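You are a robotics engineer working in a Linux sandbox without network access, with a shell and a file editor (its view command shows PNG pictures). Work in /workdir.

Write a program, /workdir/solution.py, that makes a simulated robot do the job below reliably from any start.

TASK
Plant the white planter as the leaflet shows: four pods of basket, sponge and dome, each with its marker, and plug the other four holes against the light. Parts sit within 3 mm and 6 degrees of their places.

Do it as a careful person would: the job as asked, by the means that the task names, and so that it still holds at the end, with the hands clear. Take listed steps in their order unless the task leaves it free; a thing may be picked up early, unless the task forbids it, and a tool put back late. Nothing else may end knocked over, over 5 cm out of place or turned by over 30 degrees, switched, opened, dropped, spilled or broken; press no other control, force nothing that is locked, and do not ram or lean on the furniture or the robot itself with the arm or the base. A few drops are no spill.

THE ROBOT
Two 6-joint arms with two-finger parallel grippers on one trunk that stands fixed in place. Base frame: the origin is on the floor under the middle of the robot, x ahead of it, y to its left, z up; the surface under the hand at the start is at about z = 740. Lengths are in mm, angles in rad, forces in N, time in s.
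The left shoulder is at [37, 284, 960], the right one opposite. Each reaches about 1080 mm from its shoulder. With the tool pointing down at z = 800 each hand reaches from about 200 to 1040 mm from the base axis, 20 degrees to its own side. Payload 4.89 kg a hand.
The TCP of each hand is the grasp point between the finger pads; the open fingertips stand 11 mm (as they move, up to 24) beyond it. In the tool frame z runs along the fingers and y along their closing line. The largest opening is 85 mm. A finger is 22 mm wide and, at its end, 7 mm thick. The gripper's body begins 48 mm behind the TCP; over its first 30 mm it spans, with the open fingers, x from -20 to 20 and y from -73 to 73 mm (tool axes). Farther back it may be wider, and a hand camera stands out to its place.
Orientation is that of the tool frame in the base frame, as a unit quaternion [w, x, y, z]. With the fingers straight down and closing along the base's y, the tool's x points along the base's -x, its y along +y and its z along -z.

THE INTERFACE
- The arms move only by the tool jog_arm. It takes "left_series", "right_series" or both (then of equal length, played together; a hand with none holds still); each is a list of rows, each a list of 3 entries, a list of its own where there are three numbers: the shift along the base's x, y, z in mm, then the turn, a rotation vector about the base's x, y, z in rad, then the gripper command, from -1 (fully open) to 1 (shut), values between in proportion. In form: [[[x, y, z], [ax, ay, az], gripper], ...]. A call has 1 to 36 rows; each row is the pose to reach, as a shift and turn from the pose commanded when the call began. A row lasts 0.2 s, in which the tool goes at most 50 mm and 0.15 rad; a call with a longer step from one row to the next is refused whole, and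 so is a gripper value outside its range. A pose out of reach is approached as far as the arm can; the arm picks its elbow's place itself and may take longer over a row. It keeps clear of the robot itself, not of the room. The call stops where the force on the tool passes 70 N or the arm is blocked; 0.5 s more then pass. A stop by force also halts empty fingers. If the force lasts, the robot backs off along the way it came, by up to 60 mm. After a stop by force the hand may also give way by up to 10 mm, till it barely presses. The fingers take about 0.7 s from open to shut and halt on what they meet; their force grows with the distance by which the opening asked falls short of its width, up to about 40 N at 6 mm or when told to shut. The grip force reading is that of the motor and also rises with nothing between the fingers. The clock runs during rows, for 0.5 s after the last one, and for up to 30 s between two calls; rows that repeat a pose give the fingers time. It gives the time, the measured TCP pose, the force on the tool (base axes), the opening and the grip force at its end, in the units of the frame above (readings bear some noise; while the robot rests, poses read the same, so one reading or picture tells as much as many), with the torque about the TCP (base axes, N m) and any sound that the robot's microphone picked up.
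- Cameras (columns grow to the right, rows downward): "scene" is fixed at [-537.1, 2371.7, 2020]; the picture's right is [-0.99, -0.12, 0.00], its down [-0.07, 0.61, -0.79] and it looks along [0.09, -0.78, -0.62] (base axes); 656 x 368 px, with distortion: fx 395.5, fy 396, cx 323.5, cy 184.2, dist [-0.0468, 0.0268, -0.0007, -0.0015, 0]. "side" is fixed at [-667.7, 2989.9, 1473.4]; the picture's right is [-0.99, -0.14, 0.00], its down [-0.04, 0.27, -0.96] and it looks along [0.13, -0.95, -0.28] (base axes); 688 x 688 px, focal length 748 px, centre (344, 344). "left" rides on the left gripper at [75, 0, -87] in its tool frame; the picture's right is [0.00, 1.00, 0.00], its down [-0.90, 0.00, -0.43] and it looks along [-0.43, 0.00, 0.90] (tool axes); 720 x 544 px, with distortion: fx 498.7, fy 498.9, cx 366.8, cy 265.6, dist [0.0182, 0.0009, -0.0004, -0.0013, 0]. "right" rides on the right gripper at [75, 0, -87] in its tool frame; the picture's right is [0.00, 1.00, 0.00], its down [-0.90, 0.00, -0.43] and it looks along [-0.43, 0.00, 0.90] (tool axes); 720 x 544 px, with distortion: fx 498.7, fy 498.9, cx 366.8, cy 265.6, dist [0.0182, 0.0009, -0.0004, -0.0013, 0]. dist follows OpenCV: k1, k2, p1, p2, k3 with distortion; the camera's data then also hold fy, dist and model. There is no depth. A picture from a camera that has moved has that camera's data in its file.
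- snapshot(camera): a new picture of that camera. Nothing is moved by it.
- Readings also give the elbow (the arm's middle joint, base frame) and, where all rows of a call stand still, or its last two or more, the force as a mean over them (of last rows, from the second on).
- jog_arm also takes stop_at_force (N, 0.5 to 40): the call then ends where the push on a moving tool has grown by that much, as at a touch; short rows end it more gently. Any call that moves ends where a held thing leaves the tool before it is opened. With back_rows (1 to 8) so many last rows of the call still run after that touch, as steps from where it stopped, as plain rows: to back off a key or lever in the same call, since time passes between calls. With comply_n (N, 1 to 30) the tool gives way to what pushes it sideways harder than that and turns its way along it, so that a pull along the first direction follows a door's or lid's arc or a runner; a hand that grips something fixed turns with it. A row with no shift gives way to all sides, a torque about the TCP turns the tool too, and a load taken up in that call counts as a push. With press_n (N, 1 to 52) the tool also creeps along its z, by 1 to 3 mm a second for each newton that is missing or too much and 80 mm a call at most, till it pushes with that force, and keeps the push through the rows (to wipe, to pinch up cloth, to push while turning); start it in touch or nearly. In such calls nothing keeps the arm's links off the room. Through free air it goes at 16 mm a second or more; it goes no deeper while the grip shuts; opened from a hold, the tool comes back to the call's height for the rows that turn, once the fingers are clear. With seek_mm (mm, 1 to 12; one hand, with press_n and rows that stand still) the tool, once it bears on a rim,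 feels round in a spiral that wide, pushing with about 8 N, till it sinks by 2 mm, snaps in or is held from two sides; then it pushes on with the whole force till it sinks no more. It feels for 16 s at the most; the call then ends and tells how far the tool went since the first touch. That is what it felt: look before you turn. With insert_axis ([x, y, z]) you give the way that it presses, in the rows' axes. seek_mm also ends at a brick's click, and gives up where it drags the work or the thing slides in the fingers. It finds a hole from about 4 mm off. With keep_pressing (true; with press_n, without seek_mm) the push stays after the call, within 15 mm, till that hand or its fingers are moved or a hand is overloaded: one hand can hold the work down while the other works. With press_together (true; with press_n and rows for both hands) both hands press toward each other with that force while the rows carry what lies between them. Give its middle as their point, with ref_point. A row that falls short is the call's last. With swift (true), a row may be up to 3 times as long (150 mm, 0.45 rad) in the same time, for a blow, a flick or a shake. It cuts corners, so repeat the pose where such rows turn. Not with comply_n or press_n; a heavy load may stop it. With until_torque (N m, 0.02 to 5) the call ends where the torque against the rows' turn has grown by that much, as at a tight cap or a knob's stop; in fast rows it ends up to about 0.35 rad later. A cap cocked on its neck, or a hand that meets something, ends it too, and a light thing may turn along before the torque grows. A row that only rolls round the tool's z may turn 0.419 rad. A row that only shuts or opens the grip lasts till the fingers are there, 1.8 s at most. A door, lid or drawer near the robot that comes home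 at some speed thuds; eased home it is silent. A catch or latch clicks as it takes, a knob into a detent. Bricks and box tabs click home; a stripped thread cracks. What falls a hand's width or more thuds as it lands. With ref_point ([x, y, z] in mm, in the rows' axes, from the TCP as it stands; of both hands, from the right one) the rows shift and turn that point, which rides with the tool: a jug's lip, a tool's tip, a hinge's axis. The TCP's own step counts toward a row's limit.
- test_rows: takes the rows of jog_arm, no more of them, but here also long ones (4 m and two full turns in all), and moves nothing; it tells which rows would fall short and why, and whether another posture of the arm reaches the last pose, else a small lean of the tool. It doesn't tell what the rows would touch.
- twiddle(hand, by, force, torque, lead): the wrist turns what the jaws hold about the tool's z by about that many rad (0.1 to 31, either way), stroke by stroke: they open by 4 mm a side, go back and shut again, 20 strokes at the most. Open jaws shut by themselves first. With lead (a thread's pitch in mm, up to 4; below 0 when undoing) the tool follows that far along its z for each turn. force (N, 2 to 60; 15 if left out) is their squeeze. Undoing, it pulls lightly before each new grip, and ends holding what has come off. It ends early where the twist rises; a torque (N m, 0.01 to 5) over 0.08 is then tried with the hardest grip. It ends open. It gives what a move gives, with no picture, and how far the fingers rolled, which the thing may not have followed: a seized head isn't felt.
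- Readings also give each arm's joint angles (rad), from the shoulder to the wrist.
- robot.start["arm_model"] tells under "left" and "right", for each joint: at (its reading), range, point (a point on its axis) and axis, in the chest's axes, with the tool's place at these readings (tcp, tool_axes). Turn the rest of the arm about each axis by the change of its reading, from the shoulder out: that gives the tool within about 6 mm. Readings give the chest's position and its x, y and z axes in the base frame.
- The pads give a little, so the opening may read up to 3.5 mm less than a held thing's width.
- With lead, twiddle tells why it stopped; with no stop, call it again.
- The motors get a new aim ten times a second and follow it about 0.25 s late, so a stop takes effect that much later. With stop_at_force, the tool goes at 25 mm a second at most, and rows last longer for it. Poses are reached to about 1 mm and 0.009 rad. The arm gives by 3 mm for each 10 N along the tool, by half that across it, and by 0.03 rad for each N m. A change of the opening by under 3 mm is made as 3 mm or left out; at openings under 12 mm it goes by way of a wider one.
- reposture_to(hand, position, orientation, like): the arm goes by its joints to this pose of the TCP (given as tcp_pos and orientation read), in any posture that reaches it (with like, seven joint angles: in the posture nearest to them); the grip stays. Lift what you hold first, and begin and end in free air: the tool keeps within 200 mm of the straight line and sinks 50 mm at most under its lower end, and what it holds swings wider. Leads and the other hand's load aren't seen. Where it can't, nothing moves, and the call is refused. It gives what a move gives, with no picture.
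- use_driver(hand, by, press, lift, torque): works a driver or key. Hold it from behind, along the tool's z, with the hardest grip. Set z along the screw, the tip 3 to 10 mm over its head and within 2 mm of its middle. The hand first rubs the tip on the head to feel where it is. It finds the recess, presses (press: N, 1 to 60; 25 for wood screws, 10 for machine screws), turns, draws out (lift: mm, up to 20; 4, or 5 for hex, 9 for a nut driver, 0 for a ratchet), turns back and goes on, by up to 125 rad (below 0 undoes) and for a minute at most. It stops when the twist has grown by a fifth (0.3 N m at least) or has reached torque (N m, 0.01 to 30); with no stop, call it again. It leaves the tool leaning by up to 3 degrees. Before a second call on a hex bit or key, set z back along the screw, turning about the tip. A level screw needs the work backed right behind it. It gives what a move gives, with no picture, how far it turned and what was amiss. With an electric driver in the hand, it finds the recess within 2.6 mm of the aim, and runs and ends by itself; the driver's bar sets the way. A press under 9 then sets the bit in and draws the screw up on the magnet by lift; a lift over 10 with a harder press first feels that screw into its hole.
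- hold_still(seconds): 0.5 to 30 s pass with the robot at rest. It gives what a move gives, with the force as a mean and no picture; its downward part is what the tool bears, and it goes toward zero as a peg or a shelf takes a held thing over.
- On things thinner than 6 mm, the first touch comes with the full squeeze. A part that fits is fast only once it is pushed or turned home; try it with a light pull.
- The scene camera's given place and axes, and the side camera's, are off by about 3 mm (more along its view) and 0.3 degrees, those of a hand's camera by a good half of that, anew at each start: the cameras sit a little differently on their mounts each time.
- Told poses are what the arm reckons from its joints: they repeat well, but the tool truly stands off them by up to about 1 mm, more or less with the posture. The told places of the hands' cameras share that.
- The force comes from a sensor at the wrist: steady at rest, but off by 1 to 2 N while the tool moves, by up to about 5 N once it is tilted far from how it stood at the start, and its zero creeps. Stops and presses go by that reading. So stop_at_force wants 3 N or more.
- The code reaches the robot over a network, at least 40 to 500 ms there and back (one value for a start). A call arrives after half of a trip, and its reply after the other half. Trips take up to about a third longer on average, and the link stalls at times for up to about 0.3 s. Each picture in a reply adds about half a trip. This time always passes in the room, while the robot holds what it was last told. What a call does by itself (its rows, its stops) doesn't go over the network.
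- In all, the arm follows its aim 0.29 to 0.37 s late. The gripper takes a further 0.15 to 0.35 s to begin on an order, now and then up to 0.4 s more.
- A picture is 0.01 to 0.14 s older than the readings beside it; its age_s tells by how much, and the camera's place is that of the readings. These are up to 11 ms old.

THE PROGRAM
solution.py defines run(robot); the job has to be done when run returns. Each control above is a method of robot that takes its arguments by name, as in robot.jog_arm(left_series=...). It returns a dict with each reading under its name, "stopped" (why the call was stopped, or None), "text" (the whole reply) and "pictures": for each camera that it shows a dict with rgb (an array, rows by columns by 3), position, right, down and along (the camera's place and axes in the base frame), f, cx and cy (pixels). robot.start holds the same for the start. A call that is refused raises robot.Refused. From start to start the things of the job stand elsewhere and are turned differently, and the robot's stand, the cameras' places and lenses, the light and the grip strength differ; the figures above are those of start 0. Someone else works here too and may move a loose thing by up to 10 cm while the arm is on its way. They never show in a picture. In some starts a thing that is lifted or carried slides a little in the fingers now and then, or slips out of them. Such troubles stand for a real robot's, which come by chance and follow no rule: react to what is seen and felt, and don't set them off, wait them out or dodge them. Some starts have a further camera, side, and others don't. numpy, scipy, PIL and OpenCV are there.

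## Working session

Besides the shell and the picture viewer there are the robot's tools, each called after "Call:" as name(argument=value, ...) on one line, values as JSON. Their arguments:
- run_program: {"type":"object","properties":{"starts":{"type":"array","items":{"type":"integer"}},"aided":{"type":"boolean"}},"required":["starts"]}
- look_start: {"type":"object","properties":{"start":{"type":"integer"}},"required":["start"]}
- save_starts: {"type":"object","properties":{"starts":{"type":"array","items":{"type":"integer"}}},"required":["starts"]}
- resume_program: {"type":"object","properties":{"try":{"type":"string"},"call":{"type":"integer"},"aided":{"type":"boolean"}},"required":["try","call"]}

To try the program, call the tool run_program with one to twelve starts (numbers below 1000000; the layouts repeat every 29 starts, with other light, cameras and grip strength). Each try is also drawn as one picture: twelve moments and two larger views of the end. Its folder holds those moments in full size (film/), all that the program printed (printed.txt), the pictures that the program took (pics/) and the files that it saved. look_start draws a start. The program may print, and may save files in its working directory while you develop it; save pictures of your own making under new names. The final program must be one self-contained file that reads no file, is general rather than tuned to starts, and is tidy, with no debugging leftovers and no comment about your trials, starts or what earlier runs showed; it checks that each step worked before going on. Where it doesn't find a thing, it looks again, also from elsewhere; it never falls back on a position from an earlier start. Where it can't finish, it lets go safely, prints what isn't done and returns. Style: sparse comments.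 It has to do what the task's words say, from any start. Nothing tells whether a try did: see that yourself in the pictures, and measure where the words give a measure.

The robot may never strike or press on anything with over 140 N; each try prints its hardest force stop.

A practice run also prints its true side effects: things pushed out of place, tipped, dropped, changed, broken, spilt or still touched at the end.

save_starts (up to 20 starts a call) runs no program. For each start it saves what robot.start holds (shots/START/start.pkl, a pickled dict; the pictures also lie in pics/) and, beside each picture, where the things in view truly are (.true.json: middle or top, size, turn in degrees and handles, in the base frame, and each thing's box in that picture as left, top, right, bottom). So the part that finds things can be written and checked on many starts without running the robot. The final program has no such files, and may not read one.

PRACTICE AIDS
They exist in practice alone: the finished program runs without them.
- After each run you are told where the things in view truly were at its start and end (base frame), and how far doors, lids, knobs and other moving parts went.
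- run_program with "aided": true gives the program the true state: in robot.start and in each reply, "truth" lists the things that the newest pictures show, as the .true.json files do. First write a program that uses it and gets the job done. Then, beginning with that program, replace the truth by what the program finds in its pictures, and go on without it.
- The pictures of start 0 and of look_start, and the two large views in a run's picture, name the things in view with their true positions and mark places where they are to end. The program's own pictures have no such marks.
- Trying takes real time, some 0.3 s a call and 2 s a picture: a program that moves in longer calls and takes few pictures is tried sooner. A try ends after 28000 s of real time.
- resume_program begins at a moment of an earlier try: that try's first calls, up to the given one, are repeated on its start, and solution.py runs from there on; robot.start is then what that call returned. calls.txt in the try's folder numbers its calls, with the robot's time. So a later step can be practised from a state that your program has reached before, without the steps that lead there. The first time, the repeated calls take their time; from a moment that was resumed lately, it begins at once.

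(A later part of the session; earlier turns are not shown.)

View /workdir/runs/002_start1/pics/000_left.png

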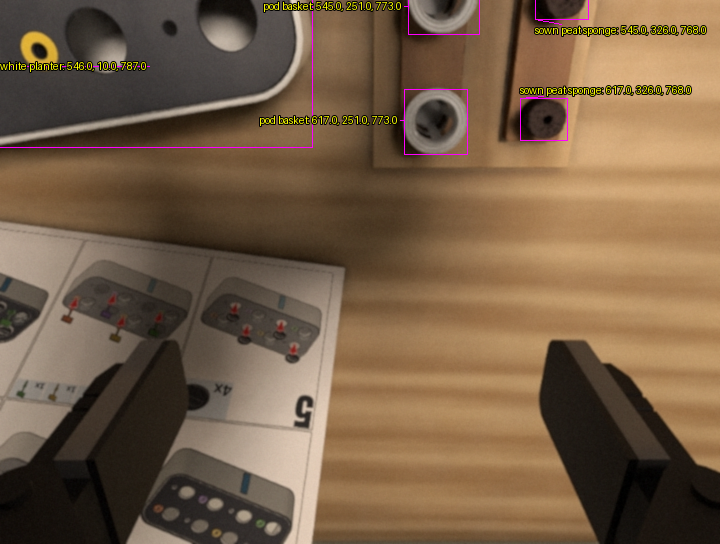

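View /workdir/runs/002_start1/pics/000_right.png

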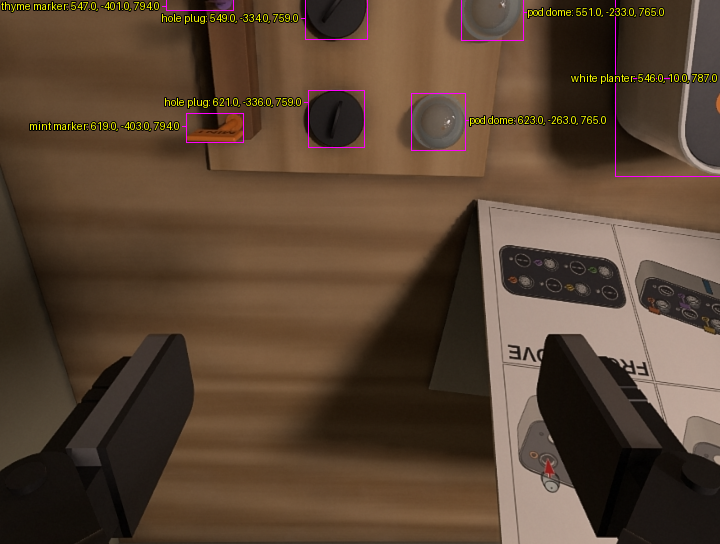

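```bash
cd /workdir; cat > tab.py <<'E'
import json,glob,pickle
for s in range(29):
    d=pickle.load(open(f'shots/{s}/start.pkl','rb'))
    print('==',s,list(d['pictures']),d['left_tcp_pos'],d['right_tcp_pos'])
    seen={}
    for f in glob.glob(f'shots/{s}/pics/*.true.json'):
        for t in json.load(open(f))['things']:
            seen[(t['name'],tuple(t['centre']))]=t
    by={}
    for (n,c),t in sorted(seen.items()):
        by.setdefault(n,[]).append(t)
    for n,l in by.items():
        print('  ',n[:14].ljust(14),[int(v) for v in l[0]['size']],' '.join('(%d,%d,%d y%d t%d)'%(*t['centre'],t['yaw'],t['tilt']) for t in l))
E
python3 tab.py
```

```text
== 0 ['scene', 'right', 'left', 'side'] [521.0, 206.9, 1113.4] [636.1, -419.5, 1046.2]
   basil marker   [28, 11, 86] (551,-384,794 y-90 t0)
   dill marker    [28, 11, 86] (623,-384,794 y-90 t0)
   hole plug      [39, 39, 20] (529,-290,759 y65 t0) (623,-317,759 y-65 t0) (695,-317,759 y-40 t0)
   pod basket     [42, 40, 48] (514,239,773 y-110 t0) (632,217,773 y-109 t0) (702,213,773 y-102 t0)
   pod dome       [39, 39, 32] (495,-172,756 y31 t0) (602,-252,765 y154 t0) (695,-244,765 y-90 t0)
   sown peat spon [25, 24, 38] (517,385,750 y177 t84) (690,382,750 y-22 t84) (695,326,768 y-90 t0)
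   thyme marker   [28, 11, 86] (695,-384,794 y-90 t0)
   white planter  [315, 150, 95] (622,-27,787 y-92 t0)
== 1 ['scene', 'right', 'left', 'side'] [636.3, 206.3, 1041.1] [635.4, -314.5, 1035.9]
   hole plug      [39, 39, 20] (549,-334,759 y-41 t0) (621,-336,759 y-16 t0)
   mint marker    [28, 11, 86] (619,-403,794 y-91 t0)
   pod basket     [42, 40, 48] (359,188,755 y-42 t77) (473,251,773 y-90 t0) (545,251,773 y-90 t0) (617,251,773 y-90 t0)
   pod dome       [39, 39, 32] (479,-260,765 y-91 t0) (551,-233,765 y-69 t0) (623,-263,765 y-91 t0)
   sown peat spon [25, 24, 38] (449,360,768 y-55 t0) (488,382,750 y-157 t84) (545,326,768 y-90 t0) (617,326,768 y-90 t0)
   thyme marker   [28, 11, 86] (547,-401,794 y-91 t0)
   white planter  [315, 150, 95] (546,10,787 y-81 t0)
== 2 ['scene', 'right', 'left', 'side'] [556.2, 220.5, 1102.1] [607.5, -395.8, 1022.3]
   dome board     [210, 300, 39] (508,-312,759 y-86 t0)
   hole plug      [39, 39, 20] (545,-318,759 y-36 t0) (616,-313,759 y-11 t0)
   mint marker    [28, 11, 86] (621,-380,794 y-86 t0)
   pod basket     [42, 40, 48] (398,217,773 y-112 t0) (473,251,773 y-90 t0) (550,285,773 y76 t0) (617,251,773 y-90 t0)
   pod dome       [39, 39, 32] (540,-245,765 y-86 t0) (611,-240,765 y-86 t0)
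   sown peat spon [25, 24, 38] (370,308,768 y-43 t0) (473,326,768 y-90 t0) (538,386,750 y19 t84) (617,326,768 y-90 t0)
   thyme marker   [28, 11, 86] (549,-384,794 y-86 t0)
   white planter  [315, 150, 95] (505,-2,787 y-65 t0)
== 3 ['scene', 'right', 'left', 'side'] [616.9, 223.4, 1094.7] [581.6, -264.2, 1089.4]
   basil marker   [28, 11, 86] (601,-384,794 y-90 t0)
   dill marker    [28, 11, 86] (673,-384,794 y-90 t0)
   hole plug      [39, 39, 20] (544,-309,751 y-63 t5) (673,-317,759 y-65 t0) (745,-317,759 y-40 t0)
   pod basket     [42, 40, 48] (517,259,752 y70 t84) (673,251,773 y-90 t0) (745,251,773 y-90 t0)
   pod dome       [39, 39, 32] (568,-119,757 y-170 t110) (644,-249,765 y-64 t0) (745,-244,765 y-90 t0)
   sown peat spon [25, 24, 38] (582,286,768 y-5 t0) (646,356,768 y-56 t0) (745,326,768 y-90 t0)
   thyme marker   [28, 11, 86] (745,-384,794 y-90 t0)
   white planter  [315, 150, 95] (717,-12,787 y103 t0)
== 4 ['scene', 'right', 'left', 'side'] [651.1, 267.2, 1029.8] [607.4, -274.8, 1105.2]
   dill marker    [28, 11, 86] (573,-384,794 y-90 t0)
   hole plug      [39, 39, 20] (501,-317,759 y-90 t0) (564,-284,759 y-88 t0) (641,-285,759 y-117 t0)
   pod basket     [42, 40, 48] (468,247,773 y24 t0) (573,251,773 y-90 t0) (645,251,773 y-90 t0) (730,172,764 y-138 t0)
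   pod dome       [39, 39, 32] (437,-223,756 y63 t0) (551,-188,760 y110 t36) (604,-189,759 y172 t26)
   sown peat spon [25, 24, 38] (519,360,768 y-4 t0) (573,326,768 y-90 t0) (645,326,768 y-90 t0)
   thyme marker   [28, 11, 86] (645,-384,794 y-90 t0)
   white planter  [315, 150, 95] (592,8,787 y9 t0)
== 5 ['scene', 'right', 'left', 'side'] [535.4, 166.4, 1115.4] [652.1, -296.3, 1056.9]
   basil marker   [28, 11, 86] (551,-384,794 y-90 t0)
   dill marker    [28, 11, 86] (623,-384,794 y-90 t0)
   hole plug      [39, 39, 20] (536,-311,759 y66 t0) (623,-317,759 y-65 t0) (695,-317,759 y-40 t0)
   pod basket     [42, 40, 48] (514,182,755 y-32 t77) (623,245,773 y-91 t0) (695,244,773 y-91 t0) (767,243,773 y-91 t0)
   pod dome       [39, 39, 32] (614,-212,765 y-156 t0) (702,-189,759 y-13 t27)
   sown peat spon [25, 24, 38] (588,380,750 y-179 t84) (625,320,768 y-91 t0) (729,378,750 y-3 t84)
   thyme marker   [28, 11, 86] (695,-384,794 y-90 t0)
   white planter  [315, 150, 95] (656,-23,787 y-19 t0)
== 6 ['scene', 'right', 'left', 'side'] [572.0, 159.8, 1092.0] [505.8, -241.2, 1122.5]
   basil marker   [28, 11, 86] (441,-370,794 y-95 t0)
   dill marker    [28, 11, 86] (512,-376,794 y-95 t0)
   hole plug      [39, 39, 20] (415,-293,759 y-28 t0) (518,-309,759 y-70 t0) (590,-315,759 y-45 t0)
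   pod basket     [42, 40, 48] (451,251,773 y-90 t0) (523,251,773 y-90 t0) (595,251,773 y-90 t0)
   pod dome       [39, 39, 32] (452,-230,765 y-95 t0) (524,-236,765 y-95 t0) (618,-184,756 y95 t0)
   sown peat spon [25, 24, 38] (451,326,768 y-90 t0) (490,390,750 y-173 t84) (589,382,750 y1 t84)
   thyme marker   [28, 11, 86] (584,-382,794 y-95 t0)
   white planter  [315, 150, 95] (525,19,787 y-104 t0)
== 7 ['scene', 'right', 'left', 'side'] [549.7, 109.7, 1050.4] [570.9, -399.3, 1123.9]
   dill marker    [28, 11, 86] (513,-438,794 y-90 t0)
   hole plug      [39, 39, 20] (512,-371,759 y-65 t0) (573,-383,759 y-174 t0)
   pod basket     [42, 40, 48] (451,201,773 y-90 t0) (523,201,773 y-90 t0) (595,201,773 y-90 t0) (667,201,773 y-90 t0)
   pod dome       [39, 39, 32] (465,-226,756 y1 t0) (512,-298,765 y-90 t0) (596,-229,756 y-170 t0)
   sown peat spon [25, 24, 38] (421,344,750 y-8 t84) (527,332,750 y-176 t84) (606,332,750 y169 t84) (667,276,768 y-90 t0)
   thyme marker   [28, 11, 86] (585,-438,794 y-90 t0)
   white planter  [315, 150, 95] (554,-25,787 y-82 t0)
== 8 ['scene', 'right', 'left', 'side'] [533.0, 172.3, 1122.2] [642.5, -316.9, 1024.7]
   basil marker   [28, 11, 86] (408,-407,794 y-87 t0)
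   dill marker    [28, 11, 86] (480,-403,794 y-87 t0)
   hole plug      [39, 39, 20] (377,-303,759 y33 t0) (476,-336,759 y-62 t0) (548,-332,759 y-37 t0)
   pod basket     [42, 40, 48] (367,230,773 y-47 t0) (473,251,773 y-90 t0) (586,188,755 y171 t77)
   pod dome       [39, 39, 32] (372,-164,756 y140 t0) (472,-263,765 y-87 t0) (553,-181,757 y-161 t110)
   sown peat spon [25, 24, 38] (437,382,750 y23 t84) (473,326,768 y-90 t0) (545,326,768 y-90 t0)
   thyme marker   [28, 11, 86] (552,-399,794 y-87 t0)
   white planter  [315, 150, 95] (520,2,787 y-90 t0)
== 9 ['scene', 'right', 'left', 'side'] [552.5, 95.5, 1099.0] [577.3, -353.2, 1060.6]
   dill marker    [28, 11, 86] (523,-434,794 y-90 t0)
   hole plug      [39, 39, 20] (417,-368,759 y154 t0) (523,-367,759 y-65 t0) (595,-367,759 y-40 t0)
   pod basket     [42, 40, 48] (368,167,752 y-76 t84) (510,137,755 y-95 t77) (595,201,773 y-90 t0) (670,92,764 y70 t0)
   pod dome       [39, 39, 32] (520,-242,760 y-129 t40) (604,-241,760 y-150 t38)
   sown peat spon [25, 24, 38] (411,247,768 y-179 t0) (512,306,768 y160 t0) (595,276,768 y-90 t0) (667,276,768 y-90 t0)
   thyme marker   [28, 11, 86] (595,-434,794 y-90 t0)
   white planter  [315, 150, 95] (539,-52,787 y-8 t0)
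== 10 ['scene', 'right', 'left', 'side'] [557.0, 59.6, 1048.9] [590.3, -464.3, 1027.3]
   hole plug      [39, 39, 20] (356,-342,759 y96 t0) (530,-372,759 y-38 t0) (602,-370,759 y-13 t0)
   mint marker    [28, 11, 86] (604,-437,794 y-88 t0)
   pod basket     [42, 40, 48] (401,201,773 y-90 t0) (473,201,773 y-90 t0) (545,201,773 y-90 t0) (617,201,773 y-90 t0)
   pod dome       [39, 39, 32] (528,-299,765 y-88 t0) (600,-297,765 y-88 t0)
   sown peat spon [25, 24, 38] (339,265,750 y-107 t84) (473,276,768 y-90 t0) (545,276,768 y-90 t0) (617,276,768 y-90 t0)
   thyme marker   [28, 11, 86] (532,-439,794 y-88 t0)
   white planter  [315, 150, 95] (505,-60,787 y-38 t0)
== 11 ['scene', 'right', 'left', 'side'] [532.4, 176.1, 1044.1] [511.0, -230.5, 1059.9]
   basil marker   [28, 11, 86] (501,-384,794 y-90 t0)
   dill marker    [28, 11, 86] (573,-384,794 y-90 t0)
   hole plug      [39, 39, 20] (485,-314,759 y67 t0) (573,-317,759 y-65 t0) (654,-325,759 y61 t0)
   pod basket     [42, 40, 48] (493,218,773 y153 t0) (573,251,773 y-90 t0) (645,251,773 y-90 t0)
   pod dome       [39, 39, 32] (468,-155,756 y103 t0) (551,-209,765 y23 t0) (645,-244,765 y-90 t0)
   sown peat spon [25, 24, 38] (434,391,750 y-89 t84) (594,356,768 y-58 t0) (653,371,759 y69 t0)
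   thyme marker   [28, 11, 86] (645,-384,794 y-90 t0)
   white planter  [315, 150, 95] (623,1,787 y-90 t0)
== 12 ['scene', 'right', 'left', 'side'] [631.1, 158.7, 1067.5] [565.7, -346.5, 1045.1]
   dill marker    [28, 11, 86] (523,-384,794 y-90 t0)
   hole plug      [39, 39, 20] (449,-275,759 y-43 t0) (523,-317,759 y-65 t0) (595,-317,759 y-40 t0)
   pod basket     [42, 40, 48] (455,186,755 y-153 t77) (523,251,773 y-90 t0) (595,251,773 y-90 t0) (667,251,773 y-90 t0)
   pod dome       [39, 39, 32] (429,-157,756 y-150 t0) (523,-244,765 y-90 t0) (603,-214,765 y-133 t0)
   sown peat spon [25, 24, 38] (487,395,750 y4 t84) (523,326,768 y-90 t0) (610,359,768 y34 t0)
   thyme marker   [28, 11, 86] (595,-384,794 y-90 t0)
   white planter  [315, 150, 95] (586,-7,787 y-85 t0)
== 13 ['scene', 'right', 'left', 'side'] [542.6, 140.7, 1115.3] [460.0, -320.6, 1034.4]
   basil marker   [28, 11, 86] (396,-379,794 y-92 t0)
   dill marker    [28, 11, 86] (468,-381,794 y-92 t0)
   hole plug      [39, 39, 20] (364,-313,759 y-25 t0) (470,-314,759 y-67 t0) (542,-317,759 y-42 t0)
   pod basket     [42, 40, 48] (305,233,752 y-64 t84) (473,251,773 y-90 t0) (548,218,773 y89 t0)
   pod dome       [39, 39, 32] (389,-245,765 y135 t0) (473,-241,765 y-92 t0) (544,-244,765 y-92 t0)
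   sown peat spon [25, 24, 38] (361,310,768 y93 t0) (473,326,768 y-90 t0) (585,384,750 y166 t84)
   thyme marker   [28, 11, 86] (540,-384,794 y-92 t0)
   white planter  [315, 150, 95] (463,-11,787 y-88 t0)
== 14 ['scene', 'right', 'left', 'side'] [549.7, 106.8, 1110.2] [501.7, -250.1, 1087.7]
   basil marker   [28, 11, 86] (464,-438,794 y-91 t0)
   dill marker    [28, 11, 86] (536,-440,794 y-91 t0)
   hole plug      [39, 39, 20] (442,-387,759 y81 t0) (538,-373,759 y-66 t0) (610,-375,759 y-41 t0)
   pod basket     [42, 40, 48] (451,201,773 y-90 t0) (523,201,773 y-90 t0) (595,201,773 y-90 t0)
   pod dome       [39, 39, 32] (421,-226,756 y33 t0) (503,-222,756 y78 t0) (539,-300,765 y-91 t0)
   sown peat spon [25, 24, 38] (420,280,768 y-93 t0) (523,276,768 y-90 t0) (612,331,750 y-10 t84)
   thyme marker   [28, 11, 86] (608,-442,794 y-91 t0)
   white planter  [315, 150, 95] (557,-22,787 y-33 t0)
== 15 ['scene', 'right', 'left', 'side'] [536.0, 164.0, 1079.6] [658.6, -310.7, 1072.9]
   basil marker   [28, 11, 86] (551,-384,794 y-90 t0)
   dill marker    [28, 11, 86] (623,-384,794 y-90 t0)
   hole plug      [39, 39, 20] (551,-317,759 y-90 t0) (623,-317,759 y-65 t0) (695,-317,759 y-40 t0)
   pod basket     [42, 40, 48] (551,251,773 y-90 t0) (623,251,773 y-90 t0) (695,251,773 y-90 t0)
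   pod dome       [39, 39, 32] (551,-244,765 y-90 t0) (612,-210,765 y48 t0) (695,-244,765 y-90 t0)
   sown peat spon [25, 24, 38] (486,302,750 y-72 t84) (581,381,750 y1 t84) (654,381,750 y17 t84)
   thyme marker   [28, 11, 86] (695,-384,794 y-90 t0)
   white planter  [315, 150, 95] (683,22,787 y-117 t0)
== 16 ['scene', 'right', 'left', 'side'] [552.2, 95.2, 1043.6] [525.9, -277.3, 1071.2]
   basil marker   [28, 11, 86] (551,-434,794 y-90 t0)
   dill marker    [28, 11, 86] (623,-434,794 y-90 t0)
   hole plug      [39, 39, 20] (494,-370,751 y106 t5) (604,-368,759 y115 t0) (695,-367,759 y-40 t0)
   pod basket     [42, 40, 48] (518,189,773 y35 t0) (623,201,773 y-90 t0) (700,168,773 y139 t0)
   pod dome       [39, 39, 32] (511,-238,757 y-64 t7) (623,-294,765 y-90 t0) (682,-263,765 y11 t0)
   sown peat spon [25, 24, 38] (483,285,750 y94 t84) (651,333,750 y162 t84) (691,331,750 y0 t84)
   thyme marker   [28, 11, 86] (695,-434,794 y-90 t0)
   white planter  [315, 150, 95] (649,-50,787 y-95 t0)
== 17 ['scene', 'right', 'left', 'side'] [641.9, 204.0, 1034.7] [518.9, -211.9, 1066.7]
   basil marker   [28, 11, 86] (594,-385,794 y-94 t0)
   dill marker    [28, 11, 86] (666,-389,794 y-94 t0)
   hole plug      [39, 39, 20] (575,-275,759 y-145 t0) (670,-323,759 y-69 t0) (742,-327,759 y-44 t0)
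   pod basket     [42, 40, 48] (575,215,773 y-149 t0) (687,295,773 y121 t0) (758,187,755 y-145 t77)
   pod dome       [39, 39, 32] (614,-144,756 y-99 t180) (675,-250,765 y-94 t0) (747,-254,765 y-94 t0)
   sown peat spon [25, 24, 38] (559,389,750 y165 t84) (648,370,759 y128 t0) (704,358,768 y-83 t0)
   thyme marker   [28, 11, 86] (738,-394,794 y-94 t0)
   white planter  [315, 150, 95] (750,-12,787 y-97 t0)
== 18 ['scene', 'right', 'left', 'side'] [548.6, 115.3, 1039.1] [681.5, -404.9, 1076.8]
   basil marker   [28, 11, 86] (501,-384,794 y-90 t0)
   dill marker    [28, 11, 86] (573,-384,794 y-90 t0)
   hole plug      [39, 39, 20] (448,-334,755 y50 t25) (573,-317,759 y-65 t0) (645,-317,759 y-40 t0)
   pod basket     [42, 40, 48] (501,251,773 y-90 t0) (563,192,764 y-87 t62) (645,251,773 y-90 t0)
   pod dome       [39, 39, 32] (467,-176,756 y-19 t0) (563,-205,765 y128 t0) (640,-189,759 y101 t27)
   sown peat spon [25, 24, 38] (460,332,768 y166 t0) (584,358,768 y55 t0) (655,386,750 y174 t84)
   thyme marker   [28, 11, 86] (645,-384,794 y-90 t0)
   white planter  [315, 150, 95] (605,5,787 y-87 t0)
== 19 ['scene', 'right', 'left', 'side'] [539.9, 150.7, 1080.7] [534.1, -259.9, 1082.6]
   dill marker    [28, 11, 86] (473,-384,794 y-90 t0)
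   hole plug      [39, 39, 20] (473,-317,759 y-65 t0) (545,-317,759 y-40 t0)
   pod basket     [42, 40, 48] (401,251,773 y-90 t0) (473,251,773 y-90 t0) (524,184,755 y20 t77) (639,186,755 y161 t77)
   pod dome       [39, 39, 32] (473,-244,765 y-90 t0) (563,-190,757 y-77 t7) (617,-244,765 y-90 t0)
   sown peat spon [25, 24, 38] (399,355,768 y-86 t0) (510,381,750 y175 t84) (566,355,768 y166 t0) (617,326,768 y-90 t0)
   thyme marker   [28, 11, 86] (545,-384,794 y-90 t0)
   white planter  [315, 150, 95] (513,-7,787 y-14 t0)
== 20 ['scene', 'right', 'left', 'side'] [643.3, 186.9, 1034.9] [499.8, -323.6, 1028.0]
   dill marker    [28, 11, 86] (465,-433,794 y-89 t0)
   hole plug      [39, 39, 20] (391,-368,759 y-89 t0) (463,-366,759 y-64 t0) (535,-365,759 y-39 t0)
   pod basket     [42, 40, 48] (335,196,755 y128 t77) (473,201,773 y-90 t0) (545,201,773 y-90 t0) (617,201,773 y-90 t0)
   pod dome       [39, 39, 32] (391,-314,765 y-86 t0) (452,-281,765 y-153 t0) (530,-274,765 y-77 t0)
   sown peat spon [25, 24, 38] (371,272,768 y-13 t0) (473,276,768 y-90 t0) (545,276,768 y-90 t0)
   thyme marker   [28, 11, 86] (537,-432,794 y-89 t0)
   white planter  [315, 150, 95] (501,-23,787 y-31 t0)
== 21 ['scene', 'right', 'left', 'side'] [538.8, 152.3, 1092.5] [538.6, -337.3, 1043.7]
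   basil marker   [28, 11, 86] (601,-384,794 y-90 t0)
   dill marker    [28, 11, 86] (673,-384,794 y-90 t0)
   hole plug      [39, 39, 20] (601,-317,759 y-90 t0) (673,-317,759 y-65 t0) (737,-326,759 y107 t0)
   pod basket     [42, 40, 48] (601,251,773 y-90 t0) (673,251,773 y-90 t0) (745,251,773 y-90 t0)
   pod dome       [39, 39, 32] (567,-161,756 y59 t0) (685,-188,759 y13 t25) (745,-244,765 y-90 t0)
   sown peat spon [25, 24, 38] (588,385,750 y177 t84) (692,357,768 y27 t0) (745,326,768 y-90 t0)
   thyme marker   [28, 11, 86] (745,-384,794 y-90 t0)
   white planter  [315, 150, 95] (719,1,787 y-90 t0)
== 22 ['scene', 'right', 'left', 'side'] [574.5, 163.4, 1055.7] [560.4, -243.3, 1067.5]
   basil marker   [28, 11, 86] (548,-406,794 y-86 t0)
   dill marker    [28, 11, 86] (620,-401,794 y-86 t0)
   hole plug      [39, 39, 20] (538,-334,759 y21 t0) (615,-335,759 y-61 t0) (687,-330,759 y-36 t0)
   pod basket     [42, 40, 48] (514,215,773 y-80 t0) (623,251,773 y-90 t0) (695,251,773 y-90 t0)
   pod dome       [39, 39, 32] (504,-159,756 y158 t0) (573,-254,765 y-132 t0) (688,-229,765 y74 t0)
   sown peat spon [25, 24, 38] (522,335,768 y-8 t0) (623,326,768 y-90 t0) (695,326,768 y-90 t0)
   thyme marker   [28, 11, 86] (692,-397,794 y-86 t0)
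   white planter  [315, 150, 95] (659,19,787 y-92 t0)
== 23 ['scene', 'right', 'left', 'side'] [539.5, 152.5, 1020.3] [631.7, -323.4, 1036.4]
   basil marker   [28, 11, 86] (551,-384,794 y-90 t0)
   dill marker    [28, 11, 86] (623,-384,794 y-90 t0)
   hole plug      [39, 39, 20] (497,-295,755 y173 t24) (623,-317,759 y-65 t0) (695,-317,759 y-40 t0)
   pod basket     [42, 40, 48] (551,189,755 y-131 t77) (623,251,773 y-90 t0) (706,285,773 y113 t0)
   pod dome       [39, 39, 32] (523,-236,765 y68 t0) (623,-244,765 y-90 t0) (705,-231,765 y-106 t0)
   sown peat spon [25, 24, 38] (551,326,768 y-90 t0) (609,355,768 y150 t0) (672,356,768 y-83 t0)
   thyme marker   [28, 11, 86] (695,-384,794 y-90 t0)
   white planter  [315, 150, 95] (624,-24,787 y-87 t0)
== 24 ['scene', 'right', 'left', 'side'] [587.5, 154.2, 1091.9] [598.0, -380.6, 1094.9]
   basil marker   [28, 11, 86] (598,-385,794 y-91 t0)
   dill marker    [28, 11, 86] (670,-386,794 y-91 t0)
   hole plug      [39, 39, 20] (547,-323,755 y-7 t26) (658,-282,759 y-179 t0) (743,-321,759 y-41 t0)
   pod basket     [42, 40, 48] (570,275,773 y108 t0) (673,251,773 y-90 t0) (762,217,773 y61 t0)
   pod dome       [39, 39, 32] (561,-220,765 y-17 t0) (668,-191,759 y77 t29) (745,-248,765 y-91 t0)
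   sown peat spon [25, 24, 38] (621,360,768 y-48 t0) (673,326,768 y-90 t0) (727,297,768 y-122 t0)
   thyme marker   [28, 11, 86] (742,-388,794 y-91 t0)
   white planter  [315, 150, 95] (697,4,787 y-90 t0)
== 25 ['scene', 'right', 'left', 'side'] [542.0, 142.3, 1046.7] [550.3, -353.4, 1034.4]
   dill marker    [28, 11, 86] (473,-384,794 y-90 t0)
   hole plug      [39, 39, 20] (473,-317,759 y-65 t0) (545,-317,759 y-40 t0)
   pod basket     [42, 40, 48] (320,252,752 y-98 t84) (473,251,773 y-90 t0) (538,217,773 y7 t0) (622,152,764 y96 t0)
   pod dome       [39, 39, 32] (443,-246,765 y-127 t0) (516,-230,765 y-67 t0) (614,-189,759 y-10 t26)
   sown peat spon [25, 24, 38] (389,382,750 y167 t84) (492,355,768 y-154 t0) (569,389,750 y175 t84) (617,326,768 y-90 t0)
   thyme marker   [28, 11, 86] (545,-384,794 y-90 t0)
   white planter  [315, 150, 95] (496,18,787 y-86 t0)
== 26 ['scene', 'right', 'left', 'side'] [592.6, 165.2, 1102.2] [519.1, -211.6, 1099.6]
   basil marker   [28, 11, 86] (543,-402,794 y-90 t0)
   dill marker    [28, 11, 86] (615,-402,794 y-90 t0)
   hole plug      [39, 39, 20] (543,-335,759 y-90 t0) (615,-335,759 y-65 t0) (687,-334,759 y-40 t0)
   pod basket     [42, 40, 48] (496,188,755 y167 t77) (623,251,773 y-90 t0) (695,251,773 y-90 t0)
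   pod dome       [39, 39, 32] (507,-166,756 y-108 t0) (600,-235,765 y-113 t0) (686,-261,765 y-90 t0)
   sown peat spon [25, 24, 38] (489,349,750 y-92 t84) (603,385,750 y180 t84) (695,326,768 y-90 t0)
   thyme marker   [28, 11, 86] (687,-401,794 y-90 t0)
   white planter  [315, 150, 95] (702,11,787 y-79 t0)
== 27 ['scene', 'right', 'left', 'side'] [555.2, 77.7, 1093.6] [604.2, -328.5, 1127.0]
   basil marker   [28, 11, 86] (551,-484,794 y-90 t0)
   dill marker    [28, 11, 86] (623,-484,794 y-90 t0)
   hole plug      [39, 39, 20] (501,-381,755 y73 t31) (623,-417,759 y-65 t0) (710,-428,759 y91 t0)
   pod basket     [42, 40, 48] (471,110,752 y90 t84) (623,151,773 y-90 t0) (695,151,773 y-90 t0)
   pod dome       [39, 39, 32] (527,-259,756 y-37 t0) (623,-290,760 y166 t37) (679,-339,765 y92 t0)
   sown peat spon [25, 24, 38] (551,226,768 y-90 t0) (589,282,750 y-3 t84) (703,296,750 y-17 t84)
   thyme marker   [28, 11, 86] (695,-484,794 y-90 t0)
   white planter  [315, 150, 95] (650,-71,787 y-30 t0)
== 28 ['scene', 'right', 'left', 'side'] [520.9, 205.0, 1093.7] [526.6, -191.4, 1112.2]
   basil marker   [28, 11, 86] (451,-384,794 y-90 t0)
   dill marker    [28, 11, 86] (523,-384,794 y-90 t0)
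   hole plug      [39, 39, 20] (440,-275,759 y67 t0) (523,-317,759 y-65 t0) (595,-317,759 y-40 t0)
   pod basket     [42, 40, 48] (444,186,755 y12 t77) (523,251,773 y-90 t0) (595,251,773 y-90 t0)
   pod dome       [39, 39, 32] (410,-189,760 y-176 t30) (491,-184,756 y-87 t0) (614,-188,757 y-101 t7)
   sown peat spon [25, 24, 38] (451,326,768 y-90 t0) (523,326,768 y-90 t0) (611,383,750 y-38 t84)
   thyme marker   [28, 11, 86] (595,-384,794 y-90 t0)
   white planter  [315, 150, 95] (590,19,787 y99 t0)
```

```bash
cd /workdir; mkdir -p dev; cat > solution.py <<'E'
import numpy as np, pickle
from scipy.spatial.transform import Rotation as Rot

def q2R(q): return Rot.from_quat([q[1],q[2],q[3],q[0]]).as_matrix()
DOWN=np.array([[-1.,0,0],[0,1,0],[0,0,-1]])
def tool(yaw=0,pitch=0,roll=0):
    return Rot.from_euler('z',yaw,degrees=True).as_matrix()@Rot.from_euler('y',pitch,degrees=True).as_matrix()@Rot.from_euler('x',roll,degrees=True).as_matrix()@DOWN
class A:
    def __init__(s,robot):
        s.r=robot; s.last=robot.start
        s.p={h:np.array(s.last[h+'_tcp_pos']) for h in('left','right')}
        s.R={h:q2R(s.last[h+'_orientation']) for h in('left','right')}
    def go(s,h,p,R,g=-1):
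        d=np.array(p,float)-s.p[h]; rv=Rot.from_matrix(R@s.R[h].T).as_rotvec()
        n=int(max(np.linalg.norm(d)/45,np.linalg.norm(rv)/.14))+1
        rows=[[(d*(i+1)/n).tolist(),(rv*(i+1)/n).tolist(),g] for i in range(n)]
        rows+=[rows[-1]]
        o=s.r.jog_arm(**{h+'_series':rows}); s.last=o
        s.p[h]=np.array(p,float); s.R[h]=R
        print(h,np.round(p),o[h+'_tcp_pos'],o['stopped'],list(o['pictures']),o['time'])
        return o
def run(robot):
    a=A(robot)
    print(robot.start.get('truth'))
    o=a.go('right',[500,-450,1100],tool())
    print(o['text'])
    o=a.go('left',[720,20,1050],tool(0,-75)); o=robot.snapshot(camera='left'); print(o['text'])
    a.go('left',[800,80,960],tool(0,-70)); robot.snapshot(camera='left')
    a.go('left',[800,-50,960],tool(0,-70)); robot.snapshot(camera='left')
    a.go('left',[640,0,1000],tool(0,-25)); robot.snapshot(camera='left')
    a.go('left',[640,300,1000],tool(0,25)); robot.snapshot(camera='left')
    a.go('left',[540,300,860],tool(0,0)); robot.snapshot(camera='left')
    a.go('right',[600,-300,1000],tool(0,25)); robot.snapshot(camera='right')
    a.go('right',[560,-300,880],tool(0,0)); robot.snapshot(camera='right')
E
```

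```text
(no output)
```

Call:
run_program(starts=[0], aided=true)

```text
start 0: the program ran to its end; ended at 22 s after 17 calls; force stops 0; side effects: none; picture: runs/004_start0/film.png
truly, at the start (base frame, mm): white planter middle [622.0, -27.0, 787.0], turned -92.0 degrees; pod basket middle [514.0, 239.0, 773.0], turned -110.0 degrees; sown peat sponge middle [517.0, 385.0, 750.0], turned 177.0 degrees; pod dome middle [495.0, -172.0, 756.0], turned 31.0 degrees; hole plug middle [529.0, -290.0, 759.0], turned 65.0 degrees; basil marker middle [551.0, -384.0, 794.0], turned -90.0 degrees; pod basket middle [632.0, 217.0, 773.0], turned -109.0 degrees; sown peat sponge middle [690.0, 382.0, 750.0], turned -22.0 degrees; pod dome middle [602.0, -252.0, 765.0], turned 154.0 degrees; hole plug middle [623.0, -317.0, 759.0], turned -65.0 degrees; dill marker middle [623.0, -384.0, 794.0], turned -90.0 degrees; pod basket middle [702.0, 213.0, 773.0], turned -102.0 degrees; sown peat sponge middle [695.0, 326.0, 768.0], turned -90.0 degrees; pod dome middle [695.0, -244.0, 765.0], turned -90.0 degrees; hole plug middle [695.0, -317.0, 759.0], turned -40.0 degrees; thyme marker middle [695.0, -384.0, 794.0], turned -90.0 degrees
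truly, at the end (base frame, mm): white planter middle [622.0, -27.0, 787.0], turned -92.0 degrees; pod basket middle [514.0, 239.0, 773.0], turned -110.0 degrees; sown peat sponge middle [517.0, 385.0, 750.0], turned 177.0 degrees; pod dome middle [495.0, -172.0, 756.0], turned 31.0 degrees; hole plug middle [529.0, -290.0, 759.0], turned 65.0 degrees; basil marker middle [551.0, -384.0, 794.0], turned -90.0 degrees; pod basket middle [632.0, 217.0, 773.0], turned -109.0 degrees; sown peat sponge middle [690.0, 382.0, 750.0], turned -22.0 degrees; pod dome middle [602.0, -252.0, 765.0], turned 154.0 degrees; hole plug middle [623.0, -317.0, 759.0], turned -65.0 degrees; dill marker middle [623.0, -384.0, 794.0], turned -90.0 degrees; pod basket middle [702.0, 213.0, 773.0], turned -102.0 degrees; sown peat sponge middle [695.0, 326.0, 768.0], turned -90.0 degrees; pod dome middle [695.0, -244.0, 765.0], turned -90.0 degrees; hole plug middle [695.0, -317.0, 759.0], turned -40.0 degrees; thyme marker middle [695.0, -384.0, 794.0], turned -90.0 degrees
ze': [25.0, 24.0, 38.0], 'yaw': -22.0, 'tilt': 84, 'foot_top_z': [731.0, 769.0]}, {'name': 'pod dome', 'centre': [602.0, -252.0, 765.0], 'size': [39.0, 39.0, 32.0], 'yaw': 154.0, 'tilt': 0, 'foot_top_z': [749.0, 781.0]}, {'name': 'hole plug', 'centre': [623.0, -317.0, 759.0], 'size': [39.0, 39.0, 20.0], 'yaw': -65.0, 'tilt': 0, 'foot_top_z': [749.0, 769.0]}, {'name': 'dill marker', 'centre': [623.0, -384.0, 794.0], 'size': [28.0, 11.0, 86.0], 'yaw': -90.0, 'tilt': 0, 'foot_top_z': [751.0, 837.0]}, {'name': 'pod basket', 'centre': [702.0, 213.0, 773.0], 'size': [42.0, 40.0, 48.0], 'yaw': -102.0, 'tilt': 0, 'foot_top_z': [749.0, 797.0]}, {'name': 'sown peat sponge', 'centre': [695.0, 326.0, 768.0], 'size': [25.0, 24.0, 38.0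], 'yaw': -90.0, 'tilt': 0, 'foot_top_z': [749.0, 787.0]}, {'name': 'pod dome', 'centre': [695.0, -244.0, 765.0], 'size': [39.0, 39.0, 32.0], 'yaw': -90.0, 'tilt': 0, 'foot_top_z': [749.0, 781.0]}, {'name': 'hole plug', 'centre': [695.0, -317.0, 759.0], 'size': [39.0, 39.0, 20.0], 'yaw': -40.0, 'tilt': 0, 'foot_top_z': [749.0, 769.0]}, {'name': 'thyme marker', 'centre': [695.0, -384.0, 794.0], 'size': [28.0, 11.0, 86.0], 'yaw': -90.0, 'tilt': 0, 'foot_top_z': [751.0, 837.0]}]
right [ 500 -450 1100] [499.9, -449.7, 1099.3] None [] 1.8
time: 1.8
left_tcp_pos: [521.0, 206.7, 1113.4]
left_orientation: [0.0, 0.0, 1.0, 0.0]
left_force: [-0.3, 0.2, -0.4]
left_torque: [-0.03, -0.07, 0.01]
left_grip_width: 85.2
left_gripper_force: 0.0
left_joint angles: [0.166, -0.003, 0.0, 1.649, 1.648, 1.571, 0.166]
left_elbow: [57.8, 413.0, 1384.9]
right_tcp_pos: [499.9, -449.7, 1099.3]
right_orientation: [0.001, 0.001, 1.0, 0.0]
right_force: [0.7, -0.5, 0.1]
right_torque: [0.08, 0.08, 0.01]
right_grip_width: 85.2
right_gripper_force: 0.0
right_joint angles: [-0.377, -0.166, 0.0, 1.834, 1.669, 1.571, -0.374]
right_elbow: [-2.9, -388.1, 1379.0]
right joints allow a turn about the tool's z of: [3.316, -2.618]
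chest position: [-0.1, 0.2, 960.0]
chest axes: [[1.0, -0.0001, -0.0001], [0.0001, 1.0, 0.0], [0.0001, 0.0, 1.0]]
left [ 720   20 1050] [719.9, 20.4, 1050.1] None [] 4.8
taken
left [800  80 960] [799.8, 80.4, 959.3] None [] 6.6
left [800 -50 960] [800.2, -49.1, 960.1] None [] 9.3
left [ 640    0 1000] [640.0, -0.0, 999.7] None [] 12.6
left [ 640  300 1000] [640.2, 299.6, 999.5] None [] 15.2
left [540 300 860] [540.0, 299.9, 860.4] None [] 17.2
right [ 600 -300 1000] [600.2, -299.9, 999.7] None [] 19.5
right [ 560 -300  880] [559.7, -299.9, 879.9] None [] 21.4
```

```bash
cd /workdir; ls -R runs/004_start0; cat runs/004_start0/calls.txt | head; cat runs/004_start0/pics/003*.json | head -c 1500
```

```text
runs/004_start0:
calls.txt
film
film.png
pics
printed.txt
solution.py

runs/004_start0/film:
00_0s.png
01_0s.png
02_7s.png
03_7s.png
04_7s.png
05_13s.png
06_13s.png
07_19s.png
08_19s.png
09_19s.png
10_22s.png
11_22s.png

runs/004_start0/pics:
000_left.json
000_left.png
000_right.json
000_right.png
000_scene.json
000_scene.png
000_side.json
000_side.png
003_left.json
003_left.png
006_left.json
006_left.png
008_left.json
008_left.png
011_left.json
011_left.png
013_left.json
013_left.png
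015_left.json
015_left.png
018_right.json
018_right.png
020_right.json
020_right.png
1 1.8 s jog_arm
2 4.8 s jog_arm
3 4.9 s snapshot
4 6.6 s jog_arm
5 6.8 s snapshot
6 9.3 s jog_arm
7 9.4 s snapshot
8 12.6 s jog_arm
9 12.8 s snapshot
10 15.2 s jog_arm
{"position": [616.0, 20.4, 1000.7], "right": [0.0, 1.0, -0.0012], "down": [-0.1792, 0.0012, 0.9838], "along": [0.9838, 0.0001, 0.1792], "f": 498.7, "cx": 366.8, "cy": 265.6, "fy": 498.9, "dist": [0.0182, 0.0009, -0.0004, -0.0013, 0], "model": "radial", "age_s": 0.026}
```

View /workdir/runs/004_start0/pics/006_left.png

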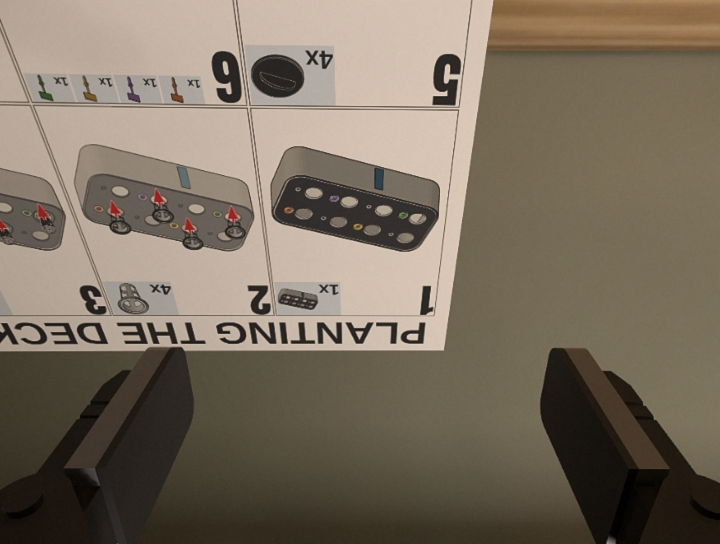

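View /workdir/runs/004_start0/pics/011_left.png

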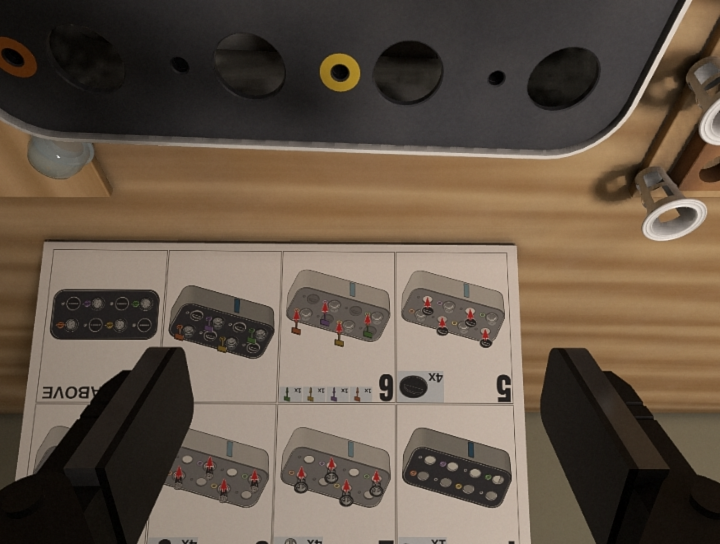

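View /workdir/runs/004_start0/pics/013_left.png

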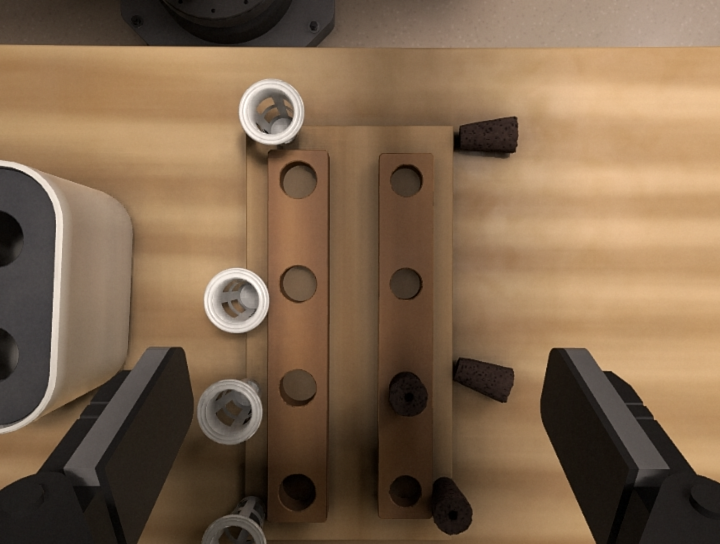

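View /workdir/runs/004_start0/pics/015_left.png

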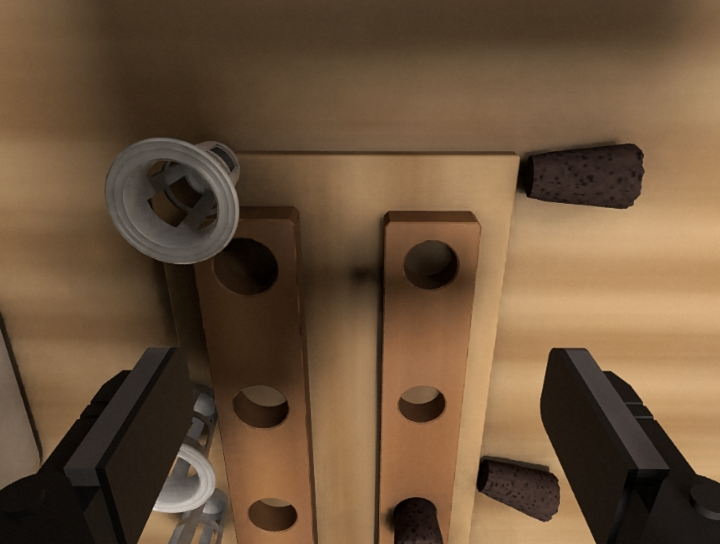

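View /workdir/runs/004_start0/pics/018_right.png

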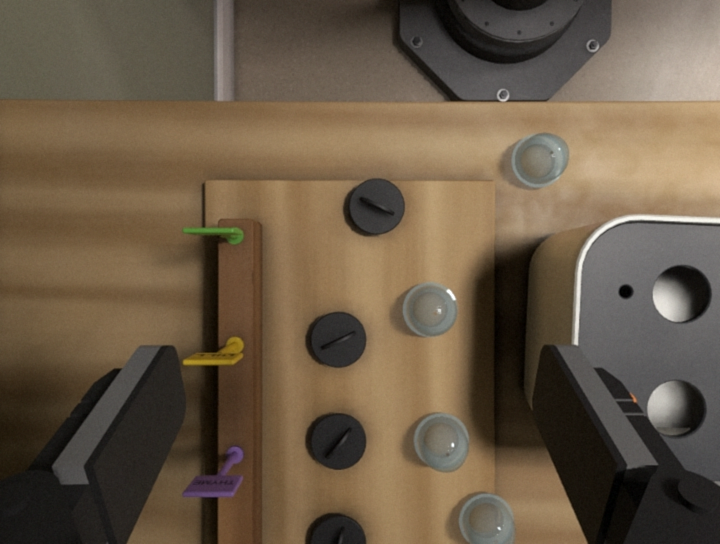

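View /workdir/runs/004_start0/pics/020_right.png

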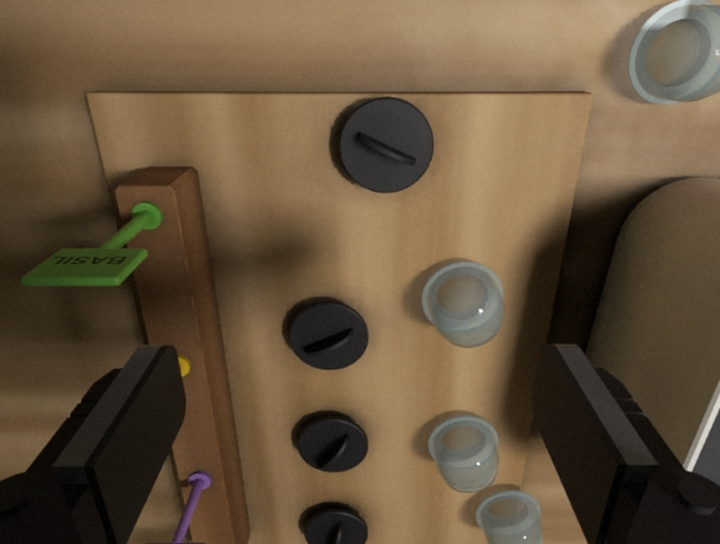

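```bash
cd /workdir; cat > dev/cam.py <<'E'
import numpy as np, json, cv2
class Cam:
    def __init__(s,d,rgb=None):
        s.p=np.array(d['position'],float)
        M=np.array([d['right'],d['down'],d['along']],float)
        u,_,vt=np.linalg.svd(M); s.R=u@vt
        s.K=np.array([[d['f'],0,d['cx']],[0,d.get('fy',d['f']),d['cy']],[0,0,1.]])
        s.D=np.array(d.get('dist',[0]*5),float); s.rgb=d.get('rgb',rgb)
    def proj(s,P):
        P=np.asarray(P,float); c=(P.reshape(-1,3)-s.p)@s.R.T
        return cv2.projectPoints(c,np.zeros(3),np.zeros(3),s.K,s.D)[0].reshape(P.shape[:-1]+(2,))
    def ray(s,uv):
        n=cv2.undistortPoints(np.asarray(uv,float).reshape(-1,1,2),s.K,s.D).reshape(-1,2)
        r=np.c_[n,np.ones(len(n))]@s.R
        return r/np.linalg.norm(r,axis=1)[:,None]
    def onz(s,uv,z):
        r=s.ray(uv); return s.p+r*((z-s.p[2])/r[:,2])[:,None]
def load(path):
    path=path.replace('.png','')
    return Cam(json.load(open(path+'.json')),cv2.imread(path+'.png')[:,:,::-1].copy())
def tri(cams,uvs):
    A=np.zeros((3,3));b=np.zeros(3)
    for c,u in zip(cams,uvs):
        r=c.ray(u)[0];M=np.eye(3)-np.outer(r,r);A+=M;b+=M@c.p
    return np.linalg.solve(A,b)
E
cd dev; python3 -c "
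from cam import *
a=load('../runs/004_start0/pics/006_left');b=load('../runs/004_start0/pics/011_left')
print(b.onz([[44,242],[516,245]],741))
print(tri([a,b],[(458,107),(513,404)]),tri([a,b],[(249,106),(396,403)]))
p=tri([a,b],[(458,107),(513,404)]);q=b.onz([[44,242],[516,245]],741)
n=np.cross(q[1]-q[0],p-q[0]);n/=np.linalg.norm(n);print(n)
r=a.ray([(443,350)])[0];print(a.p+r*((q[0]-a.p)@n/(r@n)))
"
```

```text
[[ 872.59555221 -291.94856477  741.        ]
 [ 878.22525977  137.42920034  741.        ]]
[945.98224343 126.24081167 864.94116309] [939.86907304  24.48752975 866.35955012]
[ 0.87694546 -0.01149791 -0.48045234]
[1025.12412576  133.45584421 1009.22218815]
```

```bash
cd /workdir; cp solution.py dev/explore0.py; python3 - <<'E'
s=open('solution.py').read()
s=s[:s.index('def run')]
open('dev/exbase.py','w').write(s)
s+='''
def run(robot):
    a=A(robot)
    a.go('right',[450,-500,1100],tool())
    R=tool(0,-35.8)
    n=np.array([.877,0,-.48]); up=np.array([.48,0,.877])
    a.go('left',[700,60,1100],R)
    for v,ys in((200,(75,-25,-130,-235)),(72,(-235,-130,-25,75))):
        for y in ys:
            c=np.array([875,y,741])+up*(v+25)-n*165
            a.go('left',c-R@np.array([75,0,-87]),R); robot.snapshot(camera='left')
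'''
open('solution.py','w').write(s)
E
```

```text
(no output)
```

Call:
run_program(starts=[0])

```text
start 0: the program ran to its end; ended at 20 s after 18 calls; force stops 0; side effects: none; picture: runs/005_start0/film.png
truly, at the start (base frame, mm): white planter middle [622.0, -27.0, 787.0], turned -92.0 degrees; pod basket middle [514.0, 239.0, 773.0], turned -110.0 degrees; sown peat sponge middle [517.0, 385.0, 750.0], turned 177.0 degrees; pod dome middle [495.0, -172.0, 756.0], turned 31.0 degrees; hole plug middle [529.0, -290.0, 759.0], turned 65.0 degrees; basil marker middle [551.0, -384.0, 794.0], turned -90.0 degrees; pod basket middle [632.0, 217.0, 773.0], turned -109.0 degrees; sown peat sponge middle [690.0, 382.0, 750.0], turned -22.0 degrees; pod dome middle [602.0, -252.0, 765.0], turned 154.0 degrees; hole plug middle [623.0, -317.0, 759.0], turned -65.0 degrees; dill marker middle [623.0, -384.0, 794.0], turned -90.0 degrees; pod basket middle [702.0, 213.0, 773.0], turned -102.0 degrees; sown peat sponge middle [695.0, 326.0, 768.0], turned -90.0 degrees; pod dome middle [695.0, -244.0, 765.0], turned -90.0 degrees; hole plug middle [695.0, -317.0, 759.0], turned -40.0 degrees; thyme marker middle [695.0, -384.0, 794.0], turned -90.0 degrees
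truly, at the end (base frame, mm): white planter middle [622.0, -27.0, 787.0], turned -92.0 degrees; pod basket middle [514.0, 239.0, 773.0], turned -110.0 degrees; sown peat sponge middle [517.0, 385.0, 750.0], turned 177.0 degrees; pod dome middle [495.0, -172.0, 756.0], turned 31.0 degrees; hole plug middle [529.0, -290.0, 759.0], turned 65.0 degrees; basil marker middle [551.0, -384.0, 794.0], turned -90.0 degrees; pod basket middle [632.0, 217.0, 773.0], turned -109.0 degrees; sown peat sponge middle [690.0, 382.0, 750.0], turned -22.0 degrees; pod dome middle [602.0, -252.0, 765.0], turned 154.0 degrees; hole plug middle [623.0, -317.0, 759.0], turned -65.0 degrees; dill marker middle [623.0, -384.0, 794.0], turned -90.0 degrees; pod basket middle [702.0, 213.0, 773.0], turned -102.0 degrees; sown peat sponge middle [695.0, 326.0, 768.0], turned -90.0 degrees; pod dome middle [695.0, -244.0, 765.0], turned -90.0 degrees; hole plug middle [695.0, -317.0, 759.0], turned -40.0 degrees; thyme marker middle [695.0, -384.0, 794.0], turned -90.0 degrees
right [ 450 -500 1100] [586.4, -439.9, 1060.3] stopped in row 4 (right hand): the arm was blocked; the commanded pose is now the measured one [] 1.3
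left [ 700   60 1100] [699.9, 60.3, 1099.6] None [] 3.5
left [950.  75. 991.] [950.1, 75.0, 990.5] None [] 5.8
left [950. -25. 991.] [949.5, -25.0, 991.0] None [] 8.6
left [ 950. -130.  991.] [948.7, -69.9, 990.9] None [] 10.2
left [ 950. -235.  991.] [947.4, -72.7, 990.9] None [] 11.3
left [ 889. -235.  879.] [886.0, -72.7, 877.5] None [] 14.2
left [ 889. -130.  879.] [885.7, 32.7, 877.9] None [] 16.0
left [889. -25. 879.] [885.9, 137.3, 877.9] None [] 17.8
left [889.  75. 879.] [885.6, 237.1, 877.6] None [] 19.6
```

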